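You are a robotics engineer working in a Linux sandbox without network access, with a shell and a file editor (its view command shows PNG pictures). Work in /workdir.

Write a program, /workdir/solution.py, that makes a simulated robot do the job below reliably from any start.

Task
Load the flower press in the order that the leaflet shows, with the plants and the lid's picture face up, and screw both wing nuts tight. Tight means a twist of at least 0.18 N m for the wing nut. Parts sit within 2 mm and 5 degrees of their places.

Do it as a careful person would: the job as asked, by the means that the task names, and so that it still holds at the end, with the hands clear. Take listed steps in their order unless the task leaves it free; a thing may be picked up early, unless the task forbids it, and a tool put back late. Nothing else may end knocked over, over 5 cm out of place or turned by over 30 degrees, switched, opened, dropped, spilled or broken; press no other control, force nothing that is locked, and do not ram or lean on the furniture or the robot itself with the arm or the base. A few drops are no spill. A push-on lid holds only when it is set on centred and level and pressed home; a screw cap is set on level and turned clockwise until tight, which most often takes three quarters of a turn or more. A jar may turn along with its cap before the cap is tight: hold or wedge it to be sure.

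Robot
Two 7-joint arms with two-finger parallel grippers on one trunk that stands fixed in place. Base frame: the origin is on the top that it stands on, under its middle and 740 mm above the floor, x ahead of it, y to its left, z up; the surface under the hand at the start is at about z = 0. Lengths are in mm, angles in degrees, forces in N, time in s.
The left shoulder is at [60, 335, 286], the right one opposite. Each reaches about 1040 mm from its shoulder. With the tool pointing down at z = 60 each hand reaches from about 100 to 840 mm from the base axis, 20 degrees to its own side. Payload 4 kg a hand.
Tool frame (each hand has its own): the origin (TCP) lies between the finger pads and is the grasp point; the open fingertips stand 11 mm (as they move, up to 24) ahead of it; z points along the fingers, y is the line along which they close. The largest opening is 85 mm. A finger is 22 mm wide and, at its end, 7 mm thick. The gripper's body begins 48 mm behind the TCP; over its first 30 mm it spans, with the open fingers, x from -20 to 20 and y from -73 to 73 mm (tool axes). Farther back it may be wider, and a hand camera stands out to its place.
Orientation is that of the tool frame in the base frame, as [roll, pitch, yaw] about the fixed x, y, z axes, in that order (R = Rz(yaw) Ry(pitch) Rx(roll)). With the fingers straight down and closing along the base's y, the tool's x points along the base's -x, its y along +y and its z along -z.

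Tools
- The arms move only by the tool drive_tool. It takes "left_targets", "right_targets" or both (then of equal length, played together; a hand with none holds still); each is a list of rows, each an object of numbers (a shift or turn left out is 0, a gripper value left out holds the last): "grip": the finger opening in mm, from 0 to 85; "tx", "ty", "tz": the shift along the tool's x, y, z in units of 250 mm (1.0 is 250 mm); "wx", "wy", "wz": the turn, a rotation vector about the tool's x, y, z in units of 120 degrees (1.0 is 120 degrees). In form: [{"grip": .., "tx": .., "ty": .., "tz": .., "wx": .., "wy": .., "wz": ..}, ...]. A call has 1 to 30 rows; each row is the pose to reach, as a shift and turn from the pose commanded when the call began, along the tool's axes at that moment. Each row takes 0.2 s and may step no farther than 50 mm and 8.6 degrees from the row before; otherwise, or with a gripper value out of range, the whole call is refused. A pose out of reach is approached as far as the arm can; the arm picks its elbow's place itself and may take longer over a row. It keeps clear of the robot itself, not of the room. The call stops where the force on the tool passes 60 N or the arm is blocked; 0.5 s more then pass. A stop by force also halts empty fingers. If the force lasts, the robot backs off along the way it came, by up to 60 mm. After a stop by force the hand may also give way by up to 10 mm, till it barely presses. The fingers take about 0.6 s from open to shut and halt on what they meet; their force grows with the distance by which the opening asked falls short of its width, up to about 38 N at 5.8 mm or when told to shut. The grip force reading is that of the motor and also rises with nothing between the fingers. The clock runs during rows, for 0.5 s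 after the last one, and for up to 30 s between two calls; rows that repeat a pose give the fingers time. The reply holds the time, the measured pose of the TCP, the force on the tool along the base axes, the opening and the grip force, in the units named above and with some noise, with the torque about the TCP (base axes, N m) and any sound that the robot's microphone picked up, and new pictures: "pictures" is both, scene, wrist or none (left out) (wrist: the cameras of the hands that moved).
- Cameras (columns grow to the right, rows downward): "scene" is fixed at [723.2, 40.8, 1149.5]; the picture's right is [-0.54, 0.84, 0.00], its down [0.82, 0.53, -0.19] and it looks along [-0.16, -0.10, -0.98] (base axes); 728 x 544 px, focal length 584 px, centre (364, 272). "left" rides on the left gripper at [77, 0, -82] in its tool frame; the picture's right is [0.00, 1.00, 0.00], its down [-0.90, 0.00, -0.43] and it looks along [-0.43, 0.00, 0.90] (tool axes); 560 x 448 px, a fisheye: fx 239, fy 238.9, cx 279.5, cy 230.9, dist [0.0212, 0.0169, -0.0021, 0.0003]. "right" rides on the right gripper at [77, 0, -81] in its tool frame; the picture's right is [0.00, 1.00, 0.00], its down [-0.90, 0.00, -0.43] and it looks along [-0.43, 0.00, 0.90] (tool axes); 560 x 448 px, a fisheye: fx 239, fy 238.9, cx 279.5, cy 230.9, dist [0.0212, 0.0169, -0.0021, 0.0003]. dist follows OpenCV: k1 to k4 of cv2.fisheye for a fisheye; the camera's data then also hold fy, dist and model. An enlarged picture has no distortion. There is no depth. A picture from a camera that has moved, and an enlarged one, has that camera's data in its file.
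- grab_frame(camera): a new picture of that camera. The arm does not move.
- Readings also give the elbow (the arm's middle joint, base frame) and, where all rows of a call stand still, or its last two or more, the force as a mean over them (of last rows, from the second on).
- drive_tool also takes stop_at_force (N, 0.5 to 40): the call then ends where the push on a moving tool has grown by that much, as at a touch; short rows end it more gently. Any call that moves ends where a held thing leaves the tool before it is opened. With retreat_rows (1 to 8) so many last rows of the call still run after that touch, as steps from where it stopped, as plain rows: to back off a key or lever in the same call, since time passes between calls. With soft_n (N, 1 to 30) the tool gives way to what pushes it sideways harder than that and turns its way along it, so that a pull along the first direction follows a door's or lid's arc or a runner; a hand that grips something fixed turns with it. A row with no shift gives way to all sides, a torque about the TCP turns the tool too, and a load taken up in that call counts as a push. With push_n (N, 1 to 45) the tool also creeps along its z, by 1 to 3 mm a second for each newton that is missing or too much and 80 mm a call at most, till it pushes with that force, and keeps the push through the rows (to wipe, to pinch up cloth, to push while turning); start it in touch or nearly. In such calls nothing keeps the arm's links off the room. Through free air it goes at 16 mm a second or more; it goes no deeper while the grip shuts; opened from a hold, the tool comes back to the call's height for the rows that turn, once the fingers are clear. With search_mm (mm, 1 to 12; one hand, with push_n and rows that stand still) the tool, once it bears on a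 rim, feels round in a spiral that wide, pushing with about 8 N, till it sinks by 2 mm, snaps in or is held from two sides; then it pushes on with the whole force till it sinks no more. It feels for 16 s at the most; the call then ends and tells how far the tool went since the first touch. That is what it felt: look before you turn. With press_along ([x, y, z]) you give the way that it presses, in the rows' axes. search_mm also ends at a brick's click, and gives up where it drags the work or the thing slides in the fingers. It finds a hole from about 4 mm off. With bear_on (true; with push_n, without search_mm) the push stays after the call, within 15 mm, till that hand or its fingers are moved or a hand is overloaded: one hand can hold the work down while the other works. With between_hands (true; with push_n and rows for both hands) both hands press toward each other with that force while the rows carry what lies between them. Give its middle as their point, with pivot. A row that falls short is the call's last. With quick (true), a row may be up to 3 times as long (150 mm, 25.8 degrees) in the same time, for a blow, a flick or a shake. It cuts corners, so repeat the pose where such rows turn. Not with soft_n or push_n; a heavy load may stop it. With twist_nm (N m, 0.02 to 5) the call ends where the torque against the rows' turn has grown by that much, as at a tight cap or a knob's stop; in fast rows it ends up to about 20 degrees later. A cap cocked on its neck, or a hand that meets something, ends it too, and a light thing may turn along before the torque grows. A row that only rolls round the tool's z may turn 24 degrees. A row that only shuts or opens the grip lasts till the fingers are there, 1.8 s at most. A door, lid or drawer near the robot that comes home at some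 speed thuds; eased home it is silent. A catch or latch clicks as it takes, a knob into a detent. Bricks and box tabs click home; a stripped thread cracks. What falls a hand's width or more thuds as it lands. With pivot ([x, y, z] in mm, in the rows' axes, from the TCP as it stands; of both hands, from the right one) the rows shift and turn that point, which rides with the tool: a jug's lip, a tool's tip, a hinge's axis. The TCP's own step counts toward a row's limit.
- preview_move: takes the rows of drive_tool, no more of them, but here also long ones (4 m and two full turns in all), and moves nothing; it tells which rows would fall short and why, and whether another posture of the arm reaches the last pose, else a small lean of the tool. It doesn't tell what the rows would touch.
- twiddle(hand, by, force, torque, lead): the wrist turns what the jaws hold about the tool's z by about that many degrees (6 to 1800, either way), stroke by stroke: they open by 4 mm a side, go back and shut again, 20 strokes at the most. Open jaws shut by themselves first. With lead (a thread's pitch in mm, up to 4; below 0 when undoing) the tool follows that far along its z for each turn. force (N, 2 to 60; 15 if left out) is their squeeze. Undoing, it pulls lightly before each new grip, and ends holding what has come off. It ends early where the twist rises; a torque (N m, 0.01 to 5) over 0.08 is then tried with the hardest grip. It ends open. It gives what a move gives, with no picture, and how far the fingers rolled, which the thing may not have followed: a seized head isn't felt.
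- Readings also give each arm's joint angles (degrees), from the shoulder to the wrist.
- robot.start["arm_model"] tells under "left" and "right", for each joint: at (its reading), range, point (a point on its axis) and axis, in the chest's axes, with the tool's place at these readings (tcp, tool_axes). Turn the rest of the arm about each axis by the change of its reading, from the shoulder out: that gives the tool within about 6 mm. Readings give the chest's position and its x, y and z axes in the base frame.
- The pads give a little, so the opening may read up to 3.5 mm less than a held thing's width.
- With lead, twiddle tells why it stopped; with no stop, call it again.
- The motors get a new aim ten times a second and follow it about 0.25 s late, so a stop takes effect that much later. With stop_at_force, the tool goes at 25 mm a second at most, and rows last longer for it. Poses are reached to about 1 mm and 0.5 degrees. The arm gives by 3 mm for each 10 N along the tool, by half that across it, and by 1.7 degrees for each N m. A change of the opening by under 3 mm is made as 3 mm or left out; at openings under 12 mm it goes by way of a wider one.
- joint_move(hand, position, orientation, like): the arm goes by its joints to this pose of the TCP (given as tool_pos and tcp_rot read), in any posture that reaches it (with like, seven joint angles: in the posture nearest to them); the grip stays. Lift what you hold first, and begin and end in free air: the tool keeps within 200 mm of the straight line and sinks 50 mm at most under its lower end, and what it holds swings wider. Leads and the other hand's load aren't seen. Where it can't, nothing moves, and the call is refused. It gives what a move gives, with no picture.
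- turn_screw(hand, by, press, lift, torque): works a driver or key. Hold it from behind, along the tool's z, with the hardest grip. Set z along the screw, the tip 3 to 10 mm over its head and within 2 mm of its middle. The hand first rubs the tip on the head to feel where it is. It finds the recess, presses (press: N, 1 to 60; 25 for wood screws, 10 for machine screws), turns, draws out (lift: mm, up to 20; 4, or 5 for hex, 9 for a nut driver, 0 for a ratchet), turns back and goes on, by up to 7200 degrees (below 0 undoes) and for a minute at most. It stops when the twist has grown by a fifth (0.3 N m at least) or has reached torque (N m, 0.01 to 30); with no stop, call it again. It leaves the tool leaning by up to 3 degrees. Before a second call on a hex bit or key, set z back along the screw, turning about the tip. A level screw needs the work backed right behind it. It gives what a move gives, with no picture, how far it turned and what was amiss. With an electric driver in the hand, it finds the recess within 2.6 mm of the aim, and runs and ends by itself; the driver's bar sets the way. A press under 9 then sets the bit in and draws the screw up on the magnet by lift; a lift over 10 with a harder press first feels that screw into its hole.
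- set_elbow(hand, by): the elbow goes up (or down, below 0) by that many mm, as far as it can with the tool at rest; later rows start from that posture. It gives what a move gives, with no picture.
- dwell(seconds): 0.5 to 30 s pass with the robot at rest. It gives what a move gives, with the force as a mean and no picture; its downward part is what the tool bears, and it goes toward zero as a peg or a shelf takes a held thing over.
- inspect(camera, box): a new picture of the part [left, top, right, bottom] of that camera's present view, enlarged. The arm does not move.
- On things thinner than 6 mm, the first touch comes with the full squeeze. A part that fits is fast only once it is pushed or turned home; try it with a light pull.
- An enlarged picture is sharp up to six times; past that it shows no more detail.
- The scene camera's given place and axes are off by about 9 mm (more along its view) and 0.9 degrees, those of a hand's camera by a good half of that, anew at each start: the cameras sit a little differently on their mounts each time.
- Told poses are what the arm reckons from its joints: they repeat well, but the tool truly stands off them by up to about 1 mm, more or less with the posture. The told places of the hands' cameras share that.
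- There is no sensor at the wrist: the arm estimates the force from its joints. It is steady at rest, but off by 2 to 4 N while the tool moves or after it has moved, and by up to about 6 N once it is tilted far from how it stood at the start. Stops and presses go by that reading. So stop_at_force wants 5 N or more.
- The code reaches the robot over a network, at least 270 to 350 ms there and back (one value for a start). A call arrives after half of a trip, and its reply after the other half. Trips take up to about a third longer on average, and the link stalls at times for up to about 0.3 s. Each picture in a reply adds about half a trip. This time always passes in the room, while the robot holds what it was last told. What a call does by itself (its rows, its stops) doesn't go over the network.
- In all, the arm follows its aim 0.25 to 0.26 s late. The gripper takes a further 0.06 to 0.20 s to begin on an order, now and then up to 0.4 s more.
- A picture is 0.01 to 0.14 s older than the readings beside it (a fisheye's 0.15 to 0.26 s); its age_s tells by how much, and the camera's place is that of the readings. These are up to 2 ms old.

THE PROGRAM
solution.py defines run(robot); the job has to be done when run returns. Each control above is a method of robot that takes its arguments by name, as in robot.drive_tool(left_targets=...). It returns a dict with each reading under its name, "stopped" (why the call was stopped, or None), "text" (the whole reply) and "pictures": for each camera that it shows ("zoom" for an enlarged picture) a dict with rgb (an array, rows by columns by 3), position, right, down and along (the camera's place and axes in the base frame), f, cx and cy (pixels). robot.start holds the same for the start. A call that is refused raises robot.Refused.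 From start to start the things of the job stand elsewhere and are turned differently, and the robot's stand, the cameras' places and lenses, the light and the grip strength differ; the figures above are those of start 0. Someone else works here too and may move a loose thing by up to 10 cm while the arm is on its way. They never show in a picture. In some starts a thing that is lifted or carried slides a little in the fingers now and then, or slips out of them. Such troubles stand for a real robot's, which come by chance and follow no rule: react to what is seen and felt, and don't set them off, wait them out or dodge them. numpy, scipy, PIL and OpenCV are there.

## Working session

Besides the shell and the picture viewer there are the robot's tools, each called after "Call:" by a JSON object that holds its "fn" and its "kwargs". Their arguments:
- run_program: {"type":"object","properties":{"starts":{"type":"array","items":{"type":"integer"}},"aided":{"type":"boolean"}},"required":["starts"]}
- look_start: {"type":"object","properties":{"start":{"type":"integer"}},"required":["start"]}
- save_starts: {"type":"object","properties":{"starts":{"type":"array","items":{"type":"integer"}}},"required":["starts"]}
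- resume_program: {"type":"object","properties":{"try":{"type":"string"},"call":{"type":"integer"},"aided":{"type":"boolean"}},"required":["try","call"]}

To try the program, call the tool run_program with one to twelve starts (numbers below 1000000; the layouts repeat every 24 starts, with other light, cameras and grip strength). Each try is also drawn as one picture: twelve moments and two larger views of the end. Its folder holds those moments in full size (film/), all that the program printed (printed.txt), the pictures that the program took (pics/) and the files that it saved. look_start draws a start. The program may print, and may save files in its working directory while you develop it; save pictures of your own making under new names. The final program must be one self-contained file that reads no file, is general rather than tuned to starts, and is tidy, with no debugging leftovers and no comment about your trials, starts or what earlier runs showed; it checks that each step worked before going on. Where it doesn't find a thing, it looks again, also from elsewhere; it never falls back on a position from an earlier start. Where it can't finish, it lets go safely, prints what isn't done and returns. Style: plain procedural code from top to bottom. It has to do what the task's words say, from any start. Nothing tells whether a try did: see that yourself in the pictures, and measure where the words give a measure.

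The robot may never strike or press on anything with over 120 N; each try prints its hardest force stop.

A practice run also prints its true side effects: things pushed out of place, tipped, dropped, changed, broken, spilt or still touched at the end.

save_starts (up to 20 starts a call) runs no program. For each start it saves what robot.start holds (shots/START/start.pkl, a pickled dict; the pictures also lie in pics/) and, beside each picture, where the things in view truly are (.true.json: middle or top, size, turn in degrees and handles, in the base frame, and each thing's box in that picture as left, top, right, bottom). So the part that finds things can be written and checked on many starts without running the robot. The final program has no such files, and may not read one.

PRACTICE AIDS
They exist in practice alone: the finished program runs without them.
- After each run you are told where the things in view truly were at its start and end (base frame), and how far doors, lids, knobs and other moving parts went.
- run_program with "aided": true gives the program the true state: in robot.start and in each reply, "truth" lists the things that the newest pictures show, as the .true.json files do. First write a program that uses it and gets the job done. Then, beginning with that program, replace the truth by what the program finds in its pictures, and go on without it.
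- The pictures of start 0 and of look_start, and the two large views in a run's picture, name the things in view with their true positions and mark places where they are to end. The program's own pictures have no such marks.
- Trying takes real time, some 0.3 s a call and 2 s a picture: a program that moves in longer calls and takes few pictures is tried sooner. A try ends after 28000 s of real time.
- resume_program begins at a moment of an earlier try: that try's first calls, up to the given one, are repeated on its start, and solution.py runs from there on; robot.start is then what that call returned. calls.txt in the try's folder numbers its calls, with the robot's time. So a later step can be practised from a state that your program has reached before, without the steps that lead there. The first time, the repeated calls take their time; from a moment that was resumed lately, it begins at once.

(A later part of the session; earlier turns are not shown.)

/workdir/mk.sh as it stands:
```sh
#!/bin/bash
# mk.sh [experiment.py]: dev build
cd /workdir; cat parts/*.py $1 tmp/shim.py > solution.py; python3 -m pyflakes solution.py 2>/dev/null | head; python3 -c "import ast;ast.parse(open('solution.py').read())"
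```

```bash
cd /workdir && cat parts/76_washer* parts/78_nut* parts/80_screw*; ./mk.sh tmp/e8.py
```

```text
# ---------------------------------------------------------------- putting washers and nuts on the bolts

def end_for(hand):
    """The end of the press that lies on a hand's side."""
    return int(SIDE[hand] * np.sign(state["press"][1][1, 0]))


def sight_bolt(hand, z):
    """Find the bolt on the hand's side afresh, from straight over it. Tells whether it was found."""
    end, axes, laden = end_for(hand), facing(hand, 90), gripping(hand)
    for attempt in range(4):
        travel(hand, camera_over(hand, bolt_tip(end), axes, z), z, step=25)
        if laden and not gripping(hand):
            break
        tip = find_bolt(hand, bolt_tip(end), 14)
        if tip is not None:
            state["press"] = (state["press"][0] + tip - bolt_tip(end), state["press"][1])
            return True
        if state["holding"]:
            break
        search_press(hand, axes, attempt)
    return False


def over_bolt(hand, held, yaw, rise):
    """The tool pose that puts a held part upright over the bolt on the hand's side."""
    axis = -held[1][:, 2]
    axes = facing(hand, yaw) @ turn(unit(np.cross(axis, Z)) * lean(axis))
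    return state["tip"] + rise * Z - axes @ held[0], axes


def line_up(hand, kind, held, yaw):
    """Bring a held part to just over its bolt, by sight of both. Gives its pose in the tool, or None."""
    state["tip"] = bolt_tip(end_for(hand))
    travel(hand, over_bolt(hand, held, yaw, 27), 100, step=25)
    held = held_part(hand, kind, held)
    tip = None if held is None else find_bolt(hand, state["tip"], 4)
    if tip is None:
        return None
    state["tip"] = tip
    move(hand, over_bolt(hand, held, yaw, 8), step=10)
    settle(hand, over_bolt(hand, held, yaw, 3), 0.45)
    return held if gripping(hand) else None


def washer_seated(hand):
    """The height of the washer on the hand's bolt over its place, or None if there is none."""
    tip = find_bolt(hand, bolt_tip(end_for(hand)))
    if tip is None:
        return None
    view = zoom(hand, at_height(tip, LID_TOP + 4), 26)
    fits = [fit_part("washer", [view], (at_height(tip, LID_TOP + rise), np.eye(3)), spread=(0.3, 0.3, 2, 8, 8, 1))
            for rise in (0, 2.5, 5, 7.5)]
    pose, match = max(fits, key=lambda fit: fit[1])
    keep("washer on", view, pose, "washer")
    say("washer on", pose[0] - at_height(tip, LID_TOP), lean(pose[1][:, 2]), match)
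    return pose[0][2] - LID_TOP if match > 0.38 and flat_gap(pose[0], tip) < 2 else None


def thread_washer(hand, held):
    """Lower a held washer over its bolt and let it go on the lid."""
    carry_in(hand)
    for _ in range(4):
        if not gripping(hand) or not sight_bolt(hand, 100):
            return False
        lined = line_up(hand, "washer", held, 90)
        if lined is None:
            continue
        lowest = place(state["pose"][hand], np.vstack([fingertip_corners(2 * WASHER_R), lined[0]]))[:, 2].min()
        move(hand, raised(state["aim"][hand], LID_TOP + 1.0 - lowest), step=2, stop_at_force=6)
        held = held_part(hand, "washer", lined) or lined
        foot = place(state["pose"][hand], held[0])
        say("washer foot", foot - state["tip"])
        if foot[2] < BOLT_TOP - 3.5:
            let_go(hand, 32, 30)
            return True
        move(hand, raised(state["aim"][hand], 25), step=8)
    return False


def washer_grasp(hand, pose, ground):
    """The best way to take a washer across, down its axis, and whether the fingers go on to the ground."""
    axis, on_post = pose[1][:, 2], abs(pose[0][2] - BLOCK_TOP) < 2.5
    tilt = turn(unit(np.cross(Z, axis)) * lean(axis)) if lean(axis) > 6 else np.eye(3)
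    options = []
    for yaw, offset in product(range(-90, 170, 15), (0, -6, 6)):
        axes = tilt @ facing(hand, yaw)
        grasp, depth = deepest(pose[0] - offset * axes[:, 0], axes, 2 * WASHER_R, ground, -0.5)
        cost = min(-depth, 3) - depth / 10 + 5 * abs(axes[2, 1]) + abs(offset) / 12 + abs(yaw - 90) / 300
        options.append((cost, backed_off(grasp, -3 * on_post), not on_post))
    return best_option(options)


def add_washer(hand):
    """Put a washer on the bolt on a hand's side, trying again after a miss or a slip."""
    near = None
    for _ in range(10):
        found = find_part(hand, "washer", near)
        if found is None:
            return False
        pose, views = found
        near = pose[0]
        if flat_gap(pose[0], bolt_tip(end_for(hand))) > 4:
            grasp, touch = washer_grasp(hand, pose, ground_round("washer", pose, views))
            held = take_part(hand, "washer", pose, grasp, 2 * WASHER_R, touch)
            if held is None:
                continue
            if not thread_washer(hand, held):
                put_back(hand)
            near = state["pose"][hand][0]
        if flat_gap(near, bolt_tip(end_for(hand))) < 30:
            travel(hand, (at_height(bolt_tip(end_for(hand)), 105), facing(hand, 90)), 105, grip=45)
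            if washer_seated(hand) is not None:
                return True
    return False


# ---------------------------------------------------------------- standing a nut up

def wing_grasp(hand, pose, ground):
    """The best way to take a lying nut by its wing tips, the camera on the wings' side, and its width; or None."""
    rims = np.array([[[side * x, y, z] for x, z in np.linspace(WING[2], WING[3], 5) for y in (-WING_Y, WING_Y)]
                     for side in (1, -1)])
    contact, along, across = place(pose, WING[3][1] * Z), pose[1][:, 2], pose[1][:, 0]
    options = []
    for share, pitch, offset in product((0, 0.5, 1), (0, 8, 16, 24), range(-4, 15, 2)):
        closing = unit(across * [1, 1, share])
        under = unit(closing * closing[2] - Z)
        ahead = np.cross(closing, under) * np.sign(np.cross(closing, under) @ along)
        axes = np.column_stack([ahead, np.cross(under, ahead), under]) @ turn(-pitch * Y)
        grasp, _ = deepest(contact - offset * axes[:, 0], axes, WING_SPAN, ground, 7)
        x, _, z = np.moveaxis(local(grasp, place(pose, rims)), -1, 0)
        cover = np.minimum(11 - np.abs(x), tip_reach(WING_SPAN) - z)
        hold = np.minimum(cover, 4 - 0.35 * (WING[3][1] - rims[..., 2])).max(axis=1).min()
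        swing = np.degrees(np.arccos(-axes[:, 2] @ along))
        below = -local(pose, place(grasp, fingertip_corners(WING_SPAN)))[:, 2].min()
        skew = np.degrees(np.arccos(min(closing @ across, 1)))
        cost = -hold + 0.05 * max(swing - 75, 0) + 0.1 * max(swing - 92, 0) + 0.3 * max(below + 1.5, 0)
        if hold > 1.6 and swing < 118 and skew < 25 and wrist_span(hand, grasp) > 260:
            options.append((cost + 0.03 * skew + 0.02 * abs(offset), grasp, WING_SPAN - 0.5))
    return best_option(options)


def pinch_grasp(hand, pose, ground):
    """The best way to take a nut from above however it lies, and its width between the fingers."""
    cloud, centre = place(pose, state["models"]["nut"]["points"]), place(pose, 6 * Z)
    options = []
    for yaw, pitch, offset in product(range(-110, 170, 10), (0, -14, 14, -28, 28), (0, -6, 6)):
        axes = facing(hand, yaw) @ turn(pitch * Y)
        x, y, _ = local((centre, axes), cloud).T
        y = y[np.abs(x + offset) < 12.5]
        width, square = np.ptp(y), np.abs(axes[:, 1] @ pose[1]).max()
        grasp, depth = deepest(centre + axes @ [-offset, y.min() + width / 2, 0], axes, width, ground, 7)
        cost = -min(depth, 5) + 15 * (1 - square) + width / 10 + abs(pitch) / 14 + abs(offset) / 6 + abs(yaw - 45) / 200
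        if wrist_span(hand, grasp) > 260:
            options.append((cost, grasp, width))
    return best_option(options)


def set_on_lid(hand, held, axes, spot):
    """Set a held nut down at a spot on the lid with the tool turned so. Gives where its middle is, or None."""
    width = state["width"][hand]
    solid = np.vstack([place(held, state["models"]["nut"]["points"]), fingertip_corners(width)]) @ axes.T
    goal = (at_height(spot - axes @ place(held, 4 * Z), LID_TOP - solid[:, 2].min()), axes)
    say("stand", lean(axes @ held[1][:, 2]), goal[0], (axes @ held[0])[2] - solid[:, 2].min())
    if not move(hand, (at_height(goal[0], 108), axes), raised(goal, 6), step=12) or not gripping(hand):
        return None
    move(hand, raised(goal, -2.5), step=1.5, stop_at_force=5)
    ease(hand)
    centre = middle_of("nut", compose(state["pose"][hand], held))
    say("stood", state["pose"][hand][0] - goal[0])
    set_grip(hand, width + 12)
    high = raised(state["aim"][hand], 50)
    move(hand, raised(state["aim"][hand], 10), high, (high[0], facing(hand, 90)), step=15)
    return centre


def bring_nut(hand, held, by_wings):
    """Put a held nut on the lid beside its bolt, stood up if it is held by its wing tips. Gives its place, or None."""
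    carry_in(hand)
    if not gripping(hand) or not sight_bolt(hand, 108):
        return None
    axes, inward = facing(hand, 90), -end_for(hand) * state["press"][1][:, 0]
    if not by_wings:
        return set_on_lid(hand, held, axes, bolt_tip(end_for(hand)) + 42 * inward)
    raise_elbow(hand, 20)
    held, inward = held_part(hand, "nut", held), -SIDE[hand] * Y
    if held is None:
        return None
    axis = axes @ held[1][:, 2]
    axes = turn(unit(np.cross(axis, Z)) * lean(axis)) @ axes
    axes = turn((heading(inward) - heading(axes[:, 2])) * Z) @ axes
    axes = turn(np.cross(Z, inward) * max(lean(-axes[:, 2]) - 86, 0)) @ axes
    return set_on_lid(hand, held, axes, bolt_tip(end_for(hand)) + 33 * inward)


def on_bolt(hand, pose):
    """Whether a nut sits on the bolt on the hand's side."""
    return lean(pose[1][:, 2]) < 12 and pose[0][2] > NUT_SEAT - 1.3 and flat_gap(pose[0], bolt_tip(end_for(hand))) < 12


def upright_nut(hand, near):
    """Get a nut to stand upright on the lid beside the hand's bolt, unless it is on it. Gives its pose, or None."""
    found, misses = None, 0
    for _ in range(14):
        found = found or find_part(hand, "nut", near)
        if found is None:
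            return None
        pose, views = found
        beside = over_lid(pose[0], -3) and 26 < flat_gap(pose[0], bolt_tip(end_for(hand))) < 54
        if on_bolt(hand, pose) or (beside and lean(pose[1][:, 2]) < 12):
            return pose
        ground = ground_round("nut", pose, views)
        wings = wing_grasp(hand, pose, ground) if misses % 3 < 2 and lean(pose[1][:, 2]) > 55 else None
        plan = wings or pinch_grasp(hand, pose, ground)
        if plan is None:
            return None
        keep("ground", ground, pose, plan)
        say("wings" if wings else "pinch", plan[1:], lean(-plan[0][1][:, 2]), yaw_of(hand, plan[0][1]), local(plan[0], place(pose, WING[3][1] * Z)))
        held = take_part(hand, "nut", pose, *plan, touch=True, give=3.2 if wings else plan[1] - 6)
        misses = misses + 1 if held is None else 0
        centre = middle_of("nut", pose) if held is None else bring_nut(hand, held, wings is not None)
        put_back(hand)
        near = state["pose"][hand][0] if centre is None else centre
        found = None if centre is None else measure_part(hand, "nut", centre)
    return None

# ---------------------------------------------------------------- screwing a nut on

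def hold_press(hand):
    """Take the lid across its width at the hand's own end, leaning away from the other end."""
    park(OTHER[hand])
    for attempt in range(4):
        press, end, axes = state["press"], end_for(hand), leaning(hand, 0)
        travel(hand, (at_height(place(press, end * 70 * X), 125), axes), 110, grip=72)
        view = look(hand)
        seen = press_in(view, press[0], 120)
        keep("holdview", view)
        if seen is None or flat_gap(seen[0], press[0]) > 22:
            search_press(hand, axes, attempt)
            continue
        # This view shows the long sides well and the ends badly, so the place along the press is kept.
        press = state["press"] = (place(seen, local(seen, press[0]) * X), seen[1])
        axes = leaning(hand, 38)
        grasp = backed_off((at_height(place(press, end * 72 * X), LID_TOP - 9), axes), tip_reach(PLATE[1]))
        move(hand, (at_height(grasp[0], 125), axes), raised(grasp, 25), step=20)
        if move(hand, grasp, step=5, stop_at_force=8):
            set_grip(hand, 0)
            if holds(hand, PLATE[1], 2.5):
                state["holding"] = hand
                return True
        let_go(hand, 72, 70)
    return False


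def release_press():
    hand, state["holding"] = state["holding"], None
    if hand is not None:
        let_go(hand, 72, 70)


def start_nut(hand, pose):
    """Take a standing nut by its hub, set it on its bolt and give it a first turn under a light push."""
    if not sight_bolt(hand, 105):
        return False
    yaw = wrap(yaw_of(hand, down(heading(pose[1][:, 0]))) + 40, 180) - 40
    grasp = (pose[0] + (2.2 + tip_reach(2 * HUB_R)) * Z, facing(hand, yaw))
    held = take_part(hand, "nut", pose, grasp, 2 * HUB_R, False)
    if held is None or not travel(hand, (at_height(bolt_tip(end_for(hand)), 105), grasp[1]), step=15):
        return False
    held = line_up(hand, "nut", held, 5 - 135 * SIDE[hand])
    if held is None:
        return False
    move(hand, raised(state["aim"][hand], -8), step=1, stop_at_force=5)
    say("touch", place(state["pose"][hand], held[0]) - state["tip"])
    tip, (position, axes) = state["tip"], state["aim"][hand]
    spins = [turn(-angle * Z) for angle in np.arange(7.5, 271, 7.5)]
    move(hand, *[(tip + spin @ (position - tip), spin @ axes) for spin in spins], push_n=5, twist_nm=STOP_TWIST)
    say("started", place(state["pose"][hand], held[0]) - state["tip"])
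    set_grip(hand, WINGS_CLEAR)
    state["aim"][hand] = state["pose"][hand]
    return True


def stroke_axes(hand, angle):
    """The tool's axes when it has come that far in a clockwise stroke of half a turn."""
    return facing(hand, 28 + SIDE[hand] * (angle - 90))


def stroke_angle(hand, axes):
    """Where in a stroke the fingers lie flat against wings that run along the x of these axes."""
    return wrap(heading(stroke_axes(hand, 70)[:, 0]) - heading(axes[:, 0]), 180) + 70


def roll_rows(angle, step=12.5):
    return [{"wz": float(part / 120)} for part in np.linspace(0, angle, int(abs(angle) / step) + 2)[1:]]


def play(hand, rows, **options):
    """Run rows that only roll and shift along the tool's z. Tells whether they ran to their end."""
    stopped = note(state["robot"].drive_tool(**{hand + "_targets": rows}, **options))["stopped"]
    goal = compose(state["aim"][hand], (250 * rows[-1].get("tz", 0) * Z, turn(120 * rows[-1].get("wz", 0) * Z)))
    state["aim"][hand] = state["pose"][hand] if stopped else goal
    return not stopped


def nut_on_bolt(hand):
    """See the nut on the hand's bolt from two sides. Gives its pose, or None."""
    tip = bolt_tip(end_for(hand))
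    travel(hand, (at_height(tip, 107), stroke_axes(hand, 180)), 107, grip=WINGS_CLEAR)
    views = [zoom(hand, tip + 4 * Z, 30)]
    play(hand, roll_rows(-180))
    views.append(zoom(hand, tip + 4 * Z, 30))
    pose, match = part_in("nut", views, tip + 4 * Z, 8, np.arange(-4.5, 4.6, 1.5), upright=True)
    keep("on", views, pose, "nut")
    say("on bolt", pose[0] - tip, heading(pose[1][:, 0]), lean(pose[1][:, 2]), match)
    return pose if match > 0.4 and pose[0][2] < BOLT_TOP else None


def lasting_twist(hand):
    """Turn a little farther and let go. Gives the twist that the nut held against the resting hand, in N m."""
    rows = roll_rows(6, 2.5)
    play(hand, rows + rows[-1:] * 2)
    loaded = state["moment"][hand][2]
    set_grip(hand, WINGS_CLEAR)
    return loaded - state["moment"][hand][2]


def run_down(hand, pose):
    """Turn a nut by its wings, stroke by stroke, till it stops the hand. Gives the twist that it holds."""
    angle, height = stroke_angle(hand, pose[1]), pose[0][2]
    play(hand, roll_rows(angle))
    settle(hand, (at_height(pose[0], height + 12 + tip_reach(0)), stroke_axes(hand, angle)), 0.7, 2)
    for _ in range(17):
        play(hand, [{"grip": 0.0}, {"tz": 1.5 / 250}])
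        if state["width"][hand] < 1.5:
            break
        if play(hand, roll_rows(180 - angle, 12.5 if height > NUT_SEAT + 2.5 else 7.5), twist_nm=STOP_TWIST):
            sink, back, angle = min(PITCH * (180 - angle) / 360, max(height - NUT_SEAT, 0)), -180, 0
            height -= sink
        else:
            torque = lasting_twist(hand)
            say("stopped", height, torque, state["width"][hand])
            if torque > TIGHT:
                return torque
            angle, sink = stroke_angle(hand, state["pose"][hand][1]), 0
            back = wrap(heading(state["aim"][hand][1][:, 0]) - heading(stroke_axes(hand, angle)[:, 0]) + 90) - 90
        rows = [{"grip": WINGS_CLEAR}] + roll_rows(back)
        play(hand, rows + [dict(rows[-1], tz=(sink - 1.5) / 250)])
    set_grip(hand, WINGS_CLEAR)
    return 0.0


def tighten(hand):
    """Run the nut down its bolt till it is tight, and see that it sits on the washer."""
    torque = 0.0
    for _ in range(4):
        pose = nut_on_bolt(hand)
        if pose is None:
            return False
        if torque > TIGHT and pose[0][2] < NUT_SEAT + 2.3:
            return True
        torque = run_down(hand, pose)
    return False


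def add_nut(hand):
    """Screw a nut tight on the bolt on a hand's side, trying again after a miss or a slip."""
    near = None
    for _ in range(7):
        pose = upright_nut(hand, near)
        if pose is None:
            return False
        tight = hold_press(OTHER[hand]) and (on_bolt(hand, pose) or start_nut(hand, pose)) and tighten(hand)
        put_back(hand)
        release_press()
        if tight:
            return True
        near = pose[0]
    return False


def check_nut(hand):
    """Try a nut again that was tightened before the other one."""
    tight = hold_press(OTHER[hand]) and tighten(hand)
    release_press()
    return tight
```

Call:
{"fn": "run_program", "kwargs": {"starts": [22,8,23,6,20,7,16]}}

```text
start 22: the program ran to its end; ended at 607 s after 418 calls; force stops 0; side effects: none; picture: runs/026_start22/film.png
truly, at the start (base frame, mm): flower press base middle [461.0, 23.0, 30.0], turned 81.0 degrees; corrugated card middle [464.0, -263.0, 20.0], turned 90.0 degrees; daisy sheet middle [628.0, -263.0, 20.0], turned 90.0 degrees; blotter middle [382.0, -263.0, 20.0], turned 90.0 degrees; corrugated card middle [628.0, 263.0, 20.0], turned 90.0 degrees; fern sheet middle [464.0, 263.0, 20.0], turned 90.0 degrees; blotter middle [546.0, 263.0, 20.0], turned 90.0 degrees; corrugated card middle [546.0, -263.0, 20.0], turned 90.0 degrees; press lid middle [403.0, 273.0, 22.0], turned 90.0 degrees; brass washer middle [590.0, -396.0, 20.0], turned 90.0 degrees; brass washer middle [590.0, 396.0, 20.0], turned 90.0 degrees; wing nut middle [453.0, -450.0, 7.0], turned 110.0 degrees; wing nut middle [432.0, 426.0, 7.0], turned 20.0 degrees; fern sheet board middle [505.0, 290.0, 11.0], turned 90.0 degrees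; daisy sheet board middle [505.0, -290.0, 11.0], turned 90.0 degrees; flower press leaflet middle [224.0, 12.0, 133.0], turned 89.0 degrees
truly, at the end (base frame, mm): flower press base middle [431.0, 25.0, 30.0], turned 81.0 degrees; corrugated card middle [431.0, 26.0, 16.0], turned 81.0 degrees; daisy sheet middle [430.0, 25.0, 19.0], turned 81.0 degrees; blotter middle [431.0, 25.0, 32.0], turned 81.0 degrees; corrugated card middle [431.0, 25.0, 26.0], turned 81.0 degrees; fern sheet middle [431.0, 25.0, 29.0], turned 81.0 degrees; blotter middle [431.0, 25.0, 22.0], turned 81.0 degrees; corrugated card middle [431.0, 25.0, 35.0], turned 80.0 degrees; press lid middle [432.0, 25.0, 43.0], turned 81.0 degrees; brass washer middle [590.0, -396.0, 20.0], turned 90.0 degrees; brass washer middle [590.0, 396.0, 20.0], turned 90.0 degrees; wing nut middle [453.0, -450.0, 7.0], turned 110.0 degrees; wing nut middle [432.0, 426.0, 7.0], turned 20.0 degrees; fern sheet board middle [505.0, 290.0, 11.0], turned 90.0 degrees; daisy sheet board middle [505.0, -290.0, 11.0], turned 90.0 degrees
Not done: left washer, right washer, left nut, right nut, last check of the left nut.

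start 8: the program ran to its end; ended at 214 s after 126 calls; force stops 0; side effects: none; picture: runs/026_start8/film.png
truly, at the start (base frame, mm): flower press base middle [466.0, -3.0, 30.0], turned 115.0 degrees; corrugated card middle [468.0, -292.0, 20.0], turned 92.0 degrees; daisy sheet middle [632.0, -288.0, 20.0], turned 92.0 degrees; blotter middle [386.0, -295.0, 20.0], turned 92.0 degrees; corrugated card middle [631.0, 259.0, 20.0], turned 88.0 degrees; fern sheet middle [467.0, 266.0, 20.0], turned 88.0 degrees; blotter middle [549.0, 263.0, 20.0], turned 88.0 degrees; corrugated card middle [550.0, -290.0, 20.0], turned 92.0 degrees; press lid middle [396.0, 267.0, 24.0], turned 88.0 degrees; brass washer middle [598.0, -422.0, 20.0], turned 92.0 degrees; brass washer middle [599.0, 394.0, 20.0], turned 88.0 degrees; wing nut middle [549.0, -421.0, 16.0], turned 41.0 degrees; wing nut middle [432.0, 415.0, 15.0], turned -21.0 degrees; daisy sheet board middle [509.0, -318.0, 11.0], turned 92.0 degrees; fern sheet board middle [509.0, 291.0, 11.0], turned 88.0 degrees; flower press leaflet middle [214.0, -42.0, 133.0], turned 90.0 degrees
truly, at the end (base frame, mm): flower press base middle [541.0, -109.0, 30.0], turned 153.0 degrees; corrugated card middle [541.0, -109.0, 16.0], turned 153.0 degrees; daisy sheet middle [600.0, -54.0, 9.0], turned 136.0 degrees; blotter middle [386.0, -295.0, 20.0], turned 92.0 degrees; corrugated card middle [631.0, 259.0, 20.0], turned 88.0 degrees; fern sheet middle [467.0, 266.0, 20.0], turned 88.0 degrees; blotter middle [549.0, 263.0, 20.0], turned 88.0 degrees; corrugated card middle [550.0, -290.0, 20.0], turned 92.0 degrees; press lid middle [396.0, 267.0, 24.0], turned 88.0 degrees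; brass washer middle [598.0, -422.0, 20.0], turned 92.0 degrees; brass washer middle [599.0, 394.0, 20.0], turned 88.0 degrees; wing nut middle [548.0, -422.0, 15.0], turned 41.0 degrees; wing nut middle [432.0, 415.0, 15.0], turned -21.0 degrees; daisy sheet board middle [509.0, -318.0, 11.0], turned 92.0 degrees; fern sheet board middle [509.0, 291.0, 11.0], turned 88.0 degrees
Stopped: give rows for one hand, or as many for the one as for the other
Not done: daisy, blotter, card, fern, blotter, card, lid, left washer, right washer, left nut, right nut, last check of the left nut.

start 23: the program ran to its end; ended at 743 s after 460 calls; force stops 0; side effects: none; picture: runs/026_start23/film.png
truly, at the start (base frame, mm): flower press base middle [490.0, 21.0, 30.0], turned 104.0 degrees; corrugated card middle [472.0, -264.0, 20.0], turned 90.0 degrees; daisy sheet middle [636.0, -265.0, 20.0], turned 90.0 degrees; blotter middle [390.0, -264.0, 20.0], turned 90.0 degrees; corrugated card middle [628.0, 263.0, 20.0], turned 90.0 degrees; fern sheet middle [464.0, 263.0, 20.0], turned 90.0 degrees; blotter middle [546.0, 263.0, 20.0], turned 90.0 degrees; corrugated card middle [554.0, -265.0, 20.0], turned 90.0 degrees; press lid middle [343.0, 316.0, 19.0], turned -132.0 degrees; brass washer middle [598.0, -398.0, 20.0], turned 90.0 degrees; brass washer middle [590.0, 396.0, 20.0], turned 90.0 degrees; wing nut middle [669.0, -430.0, 7.0], turned 104.0 degrees; wing nut middle [515.0, 396.0, 19.0], turned -180.0 degrees; fern sheet board middle [505.0, 290.0, 11.0], turned 90.0 degrees; flower press leaflet middle [212.0, -30.0, 133.0], turned 91.0 degrees; daisy sheet board middle [513.0, -291.0, 11.0], turned 90.0 degrees
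truly, at the end (base frame, mm): flower press base middle [460.0, 14.0, 30.0], turned 104.0 degrees; corrugated card middle [460.0, 15.0, 16.0], turned 104.0 degrees; blotter middle [460.0, 14.0, 22.0], turned 104.0 degrees; blotter middle [460.0, 14.0, 32.0], turned 104.0 degrees; corrugated card middle [460.0, 14.0, 26.0], turned 104.0 degrees; press lid middle [460.0, 15.0, 43.0], turned 105.0 degrees; brass washer middle [598.0, -398.0, 20.0], turned 90.0 degrees; brass washer middle [590.0, 396.0, 20.0], turned 90.0 degrees; wing nut middle [669.0, -430.0, 7.0], turned 104.0 degrees; wing nut middle [515.0, 396.0, 19.0], turned -180.0 degrees; fern sheet board middle [505.0, 290.0, 11.0], turned 90.0 degrees; daisy sheet board middle [513.0, -291.0, 11.0], turned 90.0 degrees
Not done: left washer, right washer, left nut, right nut, last check of the left nut.

start 6: the program ran to its end; ended at 624 s after 398 calls; force stops 0; side effects: none; picture: runs/026_start6/film.png
truly, at the start (base frame, mm): flower press base middle [445.0, -56.0, 30.0], turned 70.0 degrees; corrugated card middle [424.0, -328.0, 20.0], turned 96.0 degrees; daisy sheet middle [587.0, -310.0, 20.0], turned 96.0 degrees; blotter middle [342.0, -336.0, 20.0], turned 96.0 degrees; corrugated card middle [578.0, 213.0, 20.0], turned 90.0 degrees; fern sheet middle [414.0, 213.0, 20.0], turned 90.0 degrees; blotter middle [496.0, 213.0, 20.0], turned 90.0 degrees; corrugated card middle [505.0, -319.0, 20.0], turned 96.0 degrees; press lid middle [332.0, 213.0, 24.0], turned 90.0 degrees; brass washer middle [563.0, -446.0, 20.0], turned 96.0 degrees; brass washer middle [540.0, 346.0, 20.0], turned 90.0 degrees; wing nut middle [497.0, -473.0, 15.0], turned -76.0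 degrees; wing nut middle [424.0, 359.0, 16.0], turned -97.0 degrees; daisy sheet board middle [467.0, -350.0, 11.0], turned 96.0 degrees; fern sheet board middle [455.0, 240.0, 11.0], turned 90.0 degrees; flower press leaflet middle [180.0, -32.0, 133.0], turned 89.0 degrees
truly, at the end (base frame, mm): flower press base middle [445.0, -57.0, 30.0], turned 70.0 degrees; corrugated card middle [445.0, -57.0, 16.0], turned 70.0 degrees; daisy sheet middle [445.0, -57.0, 19.0], turned 70.0 degrees; blotter middle [445.0, -57.0, 22.0], turned 69.0 degrees; corrugated card middle [446.0, -57.0, 35.0], turned 69.0 degrees; fern sheet middle [445.0, -57.0, 29.0], turned 69.0 degrees; blotter middle [446.0, -57.0, 32.0], turned 69.0 degrees; corrugated card middle [445.0, -57.0, 26.0], turned 70.0 degrees; press lid middle [446.0, -57.0, 43.0], turned 70.0 degrees; brass washer middle [563.0, -446.0, 20.0], turned 96.0 degrees; brass washer middle [540.0, 346.0, 20.0], turned 90.0 degrees; wing nut middle [497.0, -473.0, 15.0], turned -76.0 degrees; wing nut middle [424.0, 361.0, 15.0], turned -97.0 degrees; daisy sheet board middle [467.0, -350.0, 11.0], turned 96.0 degrees; fern sheet board middle [455.0, 240.0, 11.0], turned 90.0 degrees
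Not done: left washer, right washer, left nut, right nut, last check of the left nut.

start 20: the program ran to its end; ended at 564 s after 372 calls; force stops 0; side effects: none; picture: runs/026_start20/film.png
truly, at the start (base frame, mm): flower press base middle [479.0, -9.0, 30.0], turned 96.0 degrees; corrugated card middle [474.0, -266.0, 20.0], turned 91.0 degrees; daisy sheet middle [638.0, -264.0, 20.0], turned 91.0 degrees; blotter middle [392.0, -267.0, 20.0], turned 91.0 degrees; corrugated card middle [631.0, 265.0, 20.0], turned 92.0 degrees; fern sheet middle [467.0, 259.0, 20.0], turned 92.0 degrees; blotter middle [549.0, 262.0, 20.0], turned 92.0 degrees; corrugated card middle [556.0, -265.0, 20.0], turned 91.0 degrees; press lid middle [385.0, 257.0, 24.0], turned 92.0 degrees; brass washer middle [601.0, -398.0, 20.0], turned 91.0 degrees; brass washer middle [589.0, 397.0, 20.0], turned 92.0 degrees; wing nut middle [513.0, -434.0, 6.0], turned 20.0 degrees; wing nut middle [432.0, 399.0, 16.0], turned 127.0 degrees; fern sheet board middle [507.0, 288.0, 11.0], turned 92.0 degrees; flower press leaflet middle [207.0, -35.0, 133.0], turned 88.0 degrees; daisy sheet board middle [515.0, -292.0, 11.0], turned 91.0 degrees
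truly, at the end (base frame, mm): flower press base middle [451.0, -12.0, 30.0], turned 97.0 degrees; corrugated card middle [451.0, -12.0, 16.0], turned 97.0 degrees; daisy sheet middle [451.0, -12.0, 19.0], turned 97.0 degrees; blotter middle [451.0, -12.0, 22.0], turned 97.0 degrees; corrugated card middle [451.0, -12.0, 35.0], turned 97.0 degrees; fern sheet middle [451.0, -12.0, 29.0], turned 97.0 degrees; blotter middle [451.0, -12.0, 32.0], turned 97.0 degrees; corrugated card middle [451.0, -12.0, 26.0], turned 97.0 degrees; press lid middle [451.0, -12.0, 43.0], turned 97.0 degrees; brass washer middle [601.0, -398.0, 20.0], turned 91.0 degrees; brass washer middle [589.0, 397.0, 20.0], turned 92.0 degrees; wing nut middle [513.0, -434.0, 6.0], turned 20.0 degrees; wing nut middle [433.0, 398.0, 15.0], turned 127.0 degrees; daisy sheet board middle [515.0, -292.0, 11.0], turned 91.0 degrees; fern sheet board middle [507.0, 288.0, 11.0], turned 92.0 degrees
Not done: left washer, right washer, left nut, right nut, last check of the left nut.

start 7: the program ran to its end; ended at 1666 s after 945 calls; force stops 0; side effects: none; picture: runs/026_start7/film.png
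truly, at the start (base frame, mm): flower press base middle [442.0, 71.0, 30.0], turned 108.0 degrees; corrugated card middle [422.0, -234.0, 20.0], turned 88.0 degrees; daisy sheet middle [586.0, -240.0, 20.0], turned 88.0 degrees; blotter middle [340.0, -232.0, 20.0], turned 88.0 degrees; corrugated card middle [578.0, 313.0, 20.0], turned 90.0 degrees; fern sheet middle [414.0, 313.0, 20.0], turned 90.0 degrees; blotter middle [496.0, 313.0, 20.0], turned 90.0 degrees; corrugated card middle [504.0, -237.0, 20.0], turned 88.0 degrees; press lid middle [253.0, 366.0, 17.0], turned -19.0 degrees; brass washer middle [544.0, -372.0, 20.0], turned 88.0 degrees; brass washer middle [540.0, 446.0, 20.0], turned 90.0 degrees; wing nut middle [469.0, -369.0, 19.0], turned 178.0 degrees; wing nut middle [387.0, 458.0, 15.0], turned -147.0 degrees; fern sheet board middle [455.0, 340.0, 11.0], turned 90.0 degrees; flower press leaflet middle [170.0, 32.0, 133.0], turned 90.0 degrees; daisy sheet board middle [462.0, -263.0, 11.0], turned 88.0 degrees
truly, at the end (base frame, mm): flower press base middle [445.0, 73.0, 30.0], turned 109.0 degrees; corrugated card middle [445.0, 74.0, 16.0], turned 109.0 degrees; daisy sheet middle [445.0, 74.0, 19.0], turned 109.0 degrees; blotter middle [445.0, 74.0, 22.0], turned 109.0 degrees; corrugated card middle [444.0, 74.0, 36.0], turned 109.0 degrees; fern sheet middle [445.0, 74.0, 29.0], turned 109.0 degrees; blotter middle [445.0, 74.0, 32.0], turned 109.0 degrees; corrugated card middle [445.0, 74.0, 26.0], turned 109.0 degrees; press lid middle [167.0, 415.0, 6.0], turned -17.0 degrees; brass washer middle [544.0, -372.0, 20.0], turned 88.0 degrees; brass washer middle [540.0, 447.0, 20.0], turned 90.0 degrees; wing nut middle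 [469.0, -369.0, 19.0], turned 178.0 degrees; wing nut middle [387.0, 459.0, 15.0], turned -147.0 degrees; fern sheet board middle [455.0, 341.0, 11.0], turned 90.0 degrees; daisy sheet board middle [462.0, -263.0, 11.0], turned 88.0 degrees
Not done: lid, left washer, right washer, left nut, right nut, last check of the left nut.

start 16: the program ran to its end; ended at 578 s after 392 calls; force stops 0; side effects: none; picture: runs/026_start16/film.png
truly, at the start (base frame, mm): flower press base middle [454.0, -12.0, 30.0], turned 104.0 degrees; corrugated card middle [472.0, -262.0, 20.0], turned 88.0 degrees; daisy sheet middle [636.0, -269.0, 20.0], turned 88.0 degrees; blotter middle [390.0, -259.0, 20.0], turned 88.0 degrees; corrugated card middle [631.0, 280.0, 20.0], turned 92.0 degrees; fern sheet middle [467.0, 273.0, 20.0], turned 92.0 degrees; blotter middle [549.0, 276.0, 20.0], turned 92.0 degrees; corrugated card middle [554.0, -266.0, 20.0], turned 88.0 degrees; press lid middle [385.0, 269.0, 24.0], turned 92.0 degrees; brass washer middle [593.0, -400.0, 20.0], turned 88.0 degrees; brass washer middle [587.0, 411.0, 20.0], turned 92.0 degrees; wing nut middle [480.0, -413.0, 16.0], turned 33.0 degrees; wing nut middle [482.0, 423.0, 15.0], turned 26.0 degrees; daisy sheet board middle [512.0, -291.0, 11.0], turned 88.0 degrees; flower press leaflet middle [227.0, 15.0, 133.0], turned 89.0 degrees; fern sheet board middle [507.0, 302.0, 11.0], turned 92.0 degrees
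truly, at the end (base frame, mm): flower press base middle [454.0, -12.0, 30.0], turned 104.0 degrees; corrugated card middle [455.0, -11.0, 16.0], turned 104.0 degrees; daisy sheet middle [455.0, -12.0, 19.0], turned 104.0 degrees; blotter middle [455.0, -12.0, 22.0], turned 104.0 degrees; corrugated card middle [455.0, -11.0, 36.0], turned 104.0 degrees; fern sheet middle [454.0, -11.0, 29.0], turned 104.0 degrees; blotter middle [454.0, -12.0, 32.0], turned 104.0 degrees; corrugated card middle [455.0, -11.0, 26.0], turned 104.0 degrees; press lid middle [455.0, 254.0, 24.0], turned 91.0 degrees; brass washer middle [593.0, -400.0, 20.0], turned 88.0 degrees; brass washer middle [587.0, 411.0, 20.0], turned 92.0 degrees; wing nut middle [478.0, -414.0, 15.0], turned 33.0 degrees; wing nut middle [482.0, 423.0, 15.0], turned 26.0 degrees; fern sheet board middle [507.0, 302.0, 11.0], turned 92.0 degrees; daisy sheet board middle [512.0, -291.0, 11.0], turned 88.0 degrees
Not done: lid, left washer, right washer, left nut, right nut, last check of the left nut.
```

```bash
cd /workdir && cat lg.sh sm.sh; ./sm.sh 026_start8 . 170 | tail -50; grep -n "set_e" runs/026_start*/log.txt | cut -c1-230 | head -20
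```

```text
#!/bin/bash
cat /workdir/runs/$1/log.txt | sed 's/, /,/g; s/^   //; s/ drive//; s/stopped in row \([0-9]*\) ([a-z]* hand)/STOP\1/; s/the force on the tool changed by as much as was asked; the commanded pose.*/force/' | grep -v '^TEXT STOP' | cut -c1-${2:-220}
#!/bin/bash
# sm.sh NNN [regex]: say-lines only
./lg.sh $1 400 | grep -v '^#' | grep -E "${2:-.}" | sed 's/  */ /g; s/\[ /[/g; s/ \]/]/g' | cut -c1-${3:-130}
[80 123s] bolt [0.06 -0.76 0.] 0.63
[81 123s] bolt [-0.05 -0.19 0.] 0.8
[84 129s] close daisy [631.61 -287.28 20.87] 91.52 0.3 1.0
[87 133s] close daisy [631.54 -287.75 21.01] 91.52 0.5 1.0
[87 133s] grasp [631.88 -295.78 35.35] 91.52 0.5 29.35
[91 140s] between 6.71 [-0.13 0.14 0.39] 1.0
[95 146s] bolt [-0.12 0. 0.] 0.79
[97 150s] DROP plate [521.9,-28.7,90.3]
[97 150s] FAILED to thread daisy
[102 156s] plate daisy [537.24 -49.56 14.9] 114.91 25.83
[103 156s] plate card [550.3 -291.42 19.94] 91.46 0.72
[104 156s] plate blotter [390.27 -262.68 42.86] 92.39 3.47
[107 169s] close daisy [536.53 -50.52 14.22] 115.12 24.28 1.0
[107 169s] grasp [540.93 -57.26 27.14] 115.11 12.14 -38.58
[110 178s] bolt [-1.05 0.49 0.] 0.62
[115 189s] bolt [0.64 -0.73 0.] 0.61
[118 196s] Traceback (most recent call last):
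 File "solution.py",line 1913,in run
 do_job(todo)
 ~~~~~~^^^^^^
 File "solution.py",line 1886,in do_job
 if not add_plate(kind):
 ~~~~~~~~~^^^^^^
 File "solution.py",line 1127,in add_plate
 held = pick_plate(hand,pose,kind,attempt)
 File "solution.py",line 1955,in pick_plate
 r = _pick_plate(hand,*a)
 File "solution.py",line 978,in pick_plate
 make_room(hand,pose,kind)
 ~~~~~~~~~^^^^^^^^^^^^^^^^^^
 File "solution.py",line 928,in make_room
 shift_press(-30 * np.sign(across) * state["press"][1][:,1])
 ~~~~~~~~~~~^^^^^^^^^^^^^^^^^^^^^^^^^^^^^^^^^^^^^^^^^^^^^^^^^
 File "solution.py",line 911,in shift_press
 stopped = note(state["robot"].drive_tool(**rows,stop_at_force=20))["stopped"]
 ~~~~~~~~~~~~~~~~~~~~~~~~~^^^^^^^^^^^^^^^^^^^^^^^^^^
 File "solution.py",line 1945,in_tool
 return s._r.drive_tool(**kw)
 ~~~~~~~~~~~~~~~^^^^^^
 File "solution.py",line 1994,in g
 r = f(**kw); _N[0] += 1
 ~~~~~~~~~~~~^^
Refused: give rows for one hand,or as many for the one as for the other
TEXT left hand out of reach,approached as far as the arm can: row 10 (row 10: the arm would meet the other arm; short by 7.0 mm and 3.0 degrees)
TEXT left hand out of reach,approached as far as the arm can: row 1 (row 1: the arm would meet the other arm; short by 6.0 mm and 0.0 degrees)
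[125 214s] END ['daisy','blotter','card','fern','blotter','card','lid','left washer','right washer','left nut','right nut','last check of the left nut']
runs/026_start16/log.txt:1:   #1 set_e r [498.4, -216.4, 268.0] [-180.0, 0.0, -180.0] F[-0.7, 0.5, 0.1] M[-0.13, -0.25, -0.22] w85.3/0.0 J[-4, 24, -28, 86, 11, 72, 155] {'hand': 'right', 'by': 300} 
runs/026_start20/log.txt:2:   #2 set_e l [479.6, 255.2, 290.8] [-180.0, 0.0, -180.0] F[-1.7, 0.8, -0.1] M[-0.2, -0.12, 0.08] w85.1/0.0 J[-3, 18, -18, 88, 6, 74, 164] {'hand': 'left', 'by': 300} 
runs/026_start22/log.txt:1:   #1 set_e r [488.5, -237.9, 262.6] [180.0, 0.1, -180.0] F[-0.6, -0.5, 0.1] M[0.05, -0.24, 0.06] w85.1/0.0 J[-9, 23, -30, 90, 12, 71, 157] {'hand': 'right', 'by': 300} 
runs/026_start22/log.txt:4:   #3 set_e l [473.1, 266.7, 250.8] [179.9, 0.0, -179.9] F[1.1, -1.1, 0.2] M[0.19, 0.21, 0.19] w85.1/0.0 J[-15, 21, -33, 95, 12, 68, 159] {'hand': 'left', 'by': 300} 
runs/026_start23/log.txt:2:   #2 set_e l [488.7, 238.3, 257.0] [180.0, 0.0, -179.9] F[-0.1, -0.5, 0.1] M[0.02, -0.14, 0.02] w85.1/0.1 J[3, 21, -13, 91, 5, 69, 163] {'hand': 'left', 'by': 300} 
runs/026_start23/log.txt:304:   #309 set_e l [497.8, 98.8, 91.6] [-176.1, 0.2, 102.4] F[-0.7, -0.1, -0.7] M[-0.1, -0.17, 0.13] w66.4/0.0 J[39, 41, 21, 91, -20, 54, -112] {'hand': 'left', 'by': 300} 
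runs/026_start6/log.txt:1:   #1 set_e r [504.0, -300.3, 239.4] [-179.9, 0.1, -179.9] F[0.2, 0.0, -0.3] M[0.0, 0.06, 0.04] w85.1/0.0 J[-5, 23, -12, 92, 5, 66, 172] {'hand': 'right', 'by': 300} 
runs/026_start6/log.txt:323:   #332 set_e l [331.6, 203.4, 107.9] [-179.6, -1.5, 90.2] F[-1.0, -0.8, 1.1] M[0.12, -0.08, 0.02] w65.2/0.1 J[55, 21, 37, 130, -20, 36, -93] {'hand': 'left', 'by': 300} 
runs/026_start7/log.txt:353:   #360 set_e r [469.2, -255.0, 215.0] [-180.0, -0.1, 174.8] F[-0.3, -0.3, 1.1] M[-0.1, 0.06, 0.22] w85.1/0.0 J[-3, 21, -18, 99, 7, 61, 157] {'hand': 'right', 'by': 300} 
runs/026_start7/log.txt:622:   #629 set_e l [370.2, 296.0, 213.5] [179.7, 0.0, -174.8] F[-1.3, 0.0, 0.9] M[0.16, -0.24, -0.01] w85.1/0.1 J[-22, 10, -32, 117, 7, 56, 161] {'hand': 'left', 'by': 300} 
runs/026_start7/log.txt:642:   #650 set_e l [369.5, 452.1, 214.2] [179.8, -0.1, -174.8] F[-1.2, 0.4, -0.1] M[0.22, -0.26, 0.06] w85.1/0.0 J[-69, 19, -60, 113, 20, 59, 175] {'hand': 'left', 'by': 300} 
runs/026_start7/log.txt:645:   #653 set_e l [369.6, 382.1, 213.8] [179.9, -0.1, -174.8] F[-2.0, 0.3, 2.1] M[0.06, -0.39, -0.01] w85.1/0.3 J[-60, 16, -61, 116, 17, 58, 165] {'hand': 'left', 'by': 300} 
runs/026_start7/log.txt:654:   #662 set_e l [469.9, 325.9, 213.8] [179.8, -0.2, -174.7] F[-1.3, 0.3, 1.2] M[-0.02, -0.27, -0.02] w85.1/0.1 J[-14, 21, -19, 100, 8, 60, 166] {'hand': 'left', 'by': 300} 
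runs/026_start7/log.txt:669:   #683 set_e l [369.2, 451.3, 214.2] [179.7, -0.1, -174.6] F[-1.2, 0.8, 2.1] M[0.05, -0.18, 0.04] w85.1/0.1 J[-68, 18, -58, 113, 19, 59, 175] {'hand': 'left', 'by': 300} 
runs/026_start7/log.txt:672:   #686 set_e l [370.0, 381.9, 214.2] [179.7, 0.0, -174.6] F[-2.1, 0.7, 0.1] M[-0.03, -0.35, 0.0] w85.1/0.1 J[-60, 16, -61, 116, 17, 58, 165] {'hand': 'left', 'by': 300} 
runs/026_start7/log.txt:681:   #695 set_e l [469.9, 325.9, 213.8] [179.6, 0.0, -174.9] F[-2.1, -1.1, 1.0] M[0.2, -0.37, 0.13] w85.1/0.1 J[-14, 21, -20, 101, 8, 60, 166] {'hand': 'left', 'by': 300} 
runs/026_start7/log.txt:696:   #716 set_e l [369.6, 451.5, 214.6] [179.8, -0.1, -174.8] F[-0.3, 0.0, 1.3] M[0.08, -0.12, 0.17] w85.1/0.1 J[-68, 19, -58, 113, 19, 59, 176] {'hand': 'left', 'by': 300} 
runs/026_start7/log.txt:699:   #719 set_e l [369.4, 381.8, 213.8] [179.8, -0.1, -174.8] F[-2.3, -0.3, 1.1] M[0.16, -0.38, 0.07] w85.1/0.0 J[-59, 16, -60, 116, 17, 57, 165] {'hand': 'left', 'by': 300} 
runs/026_start7/log.txt:708:   #728 set_e l [469.9, 326.2, 213.8] [179.9, 0.0, -174.7] F[-0.9, 1.2, 1.0] M[-0.07, -0.29, 0.0] w85.1/0.0 J[-14, 21, -20, 101, 8, 60, 166] {'hand': 'left', 'by': 300} 
runs/026_start7/log.txt:713:   #734 set_e r [469.1, -254.1, 216.5] [179.6, 0.3, 174.9] F[-1.4, -0.7, -0.1] M[-0.09, -0.02, 0.17] w84.7/0.2 J[-1, 21, -15, 100, 6, 60, 159] {'hand': 'right', 'by': 300} 
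```

View /workdir/runs/026_start8/film.png

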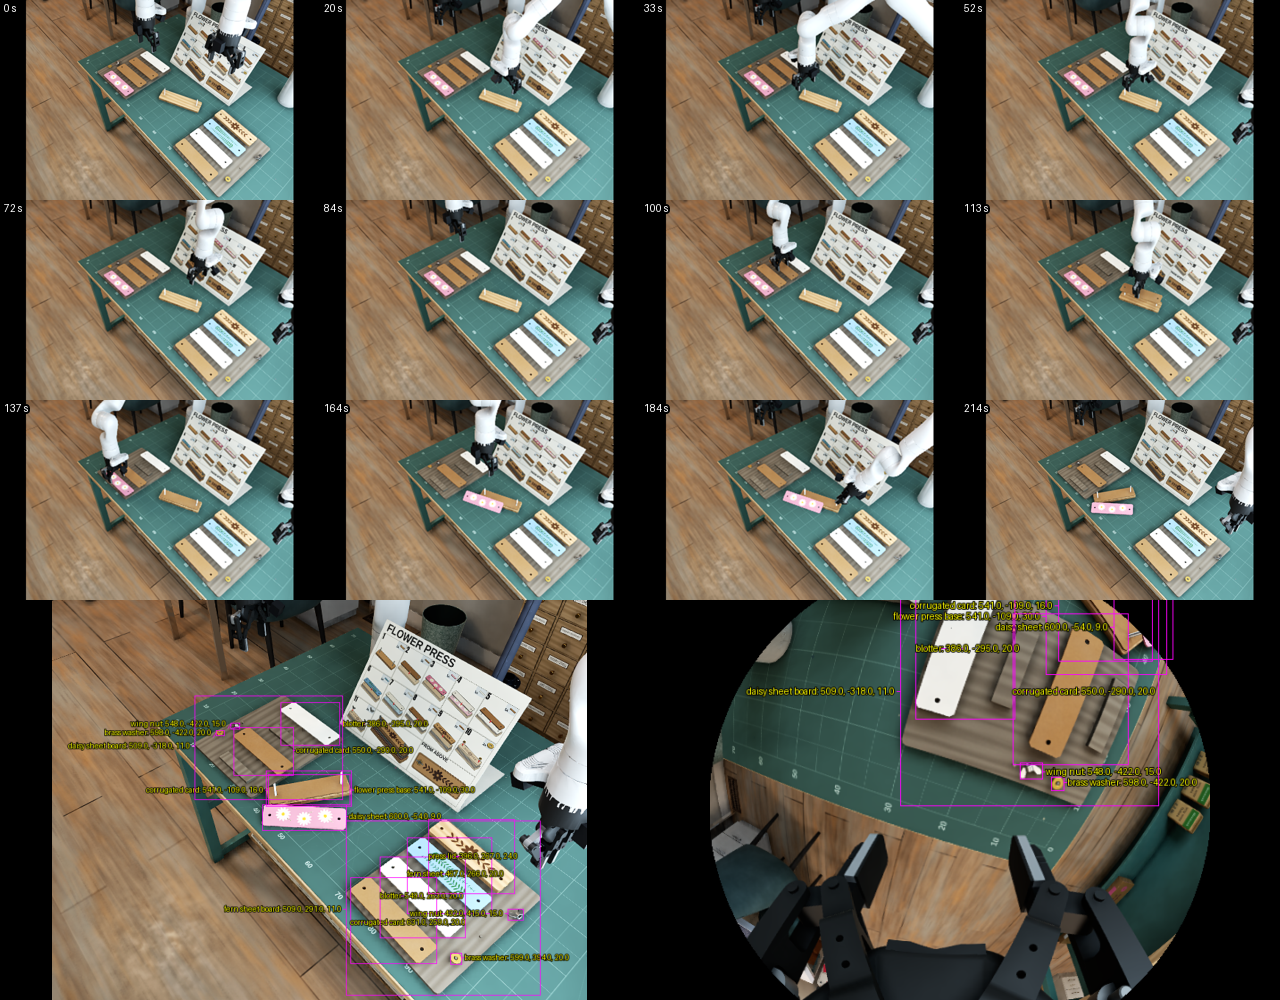

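```bash
cd /workdir && ./sm.sh 026_start16 . 150 | awk '/seated card/{n++} n>=3' | head -70
```

```text
[324 445s] seated card card
[325 445s] bolt [0. 0. 0.] 0.72
[326 445s] bolt [0.24 0.77 0.] 0.69
[329 450s] close lid [385.98 269.63 30.34] 92.18 0.77 1.0
[329 450s] grasp [385.75 277.61 35.71] 87.82 0.77 60.0
[336 460s] between 14.59 [-0.08 0.33 -0.17] 1.0
[339 466s] FAILED to thread lid
[344 471s] plate card [456.19 253.15 30.43] 91.13 1.83
[345 471s] plate card [455.53 -11.83 27.79] 103.04 3.44
[347 483s] bolt [0.09 0.16 0.] 0.63
[349 485s] beside 1 0.0
[351 487s] beside -1 0.0
[391 571s] plate card [455.02 -10.98 37.39] 104.08 1.46
[392 578s] END ['lid','left washer','right washer','left nut','right nut','last check of the left nut']
```

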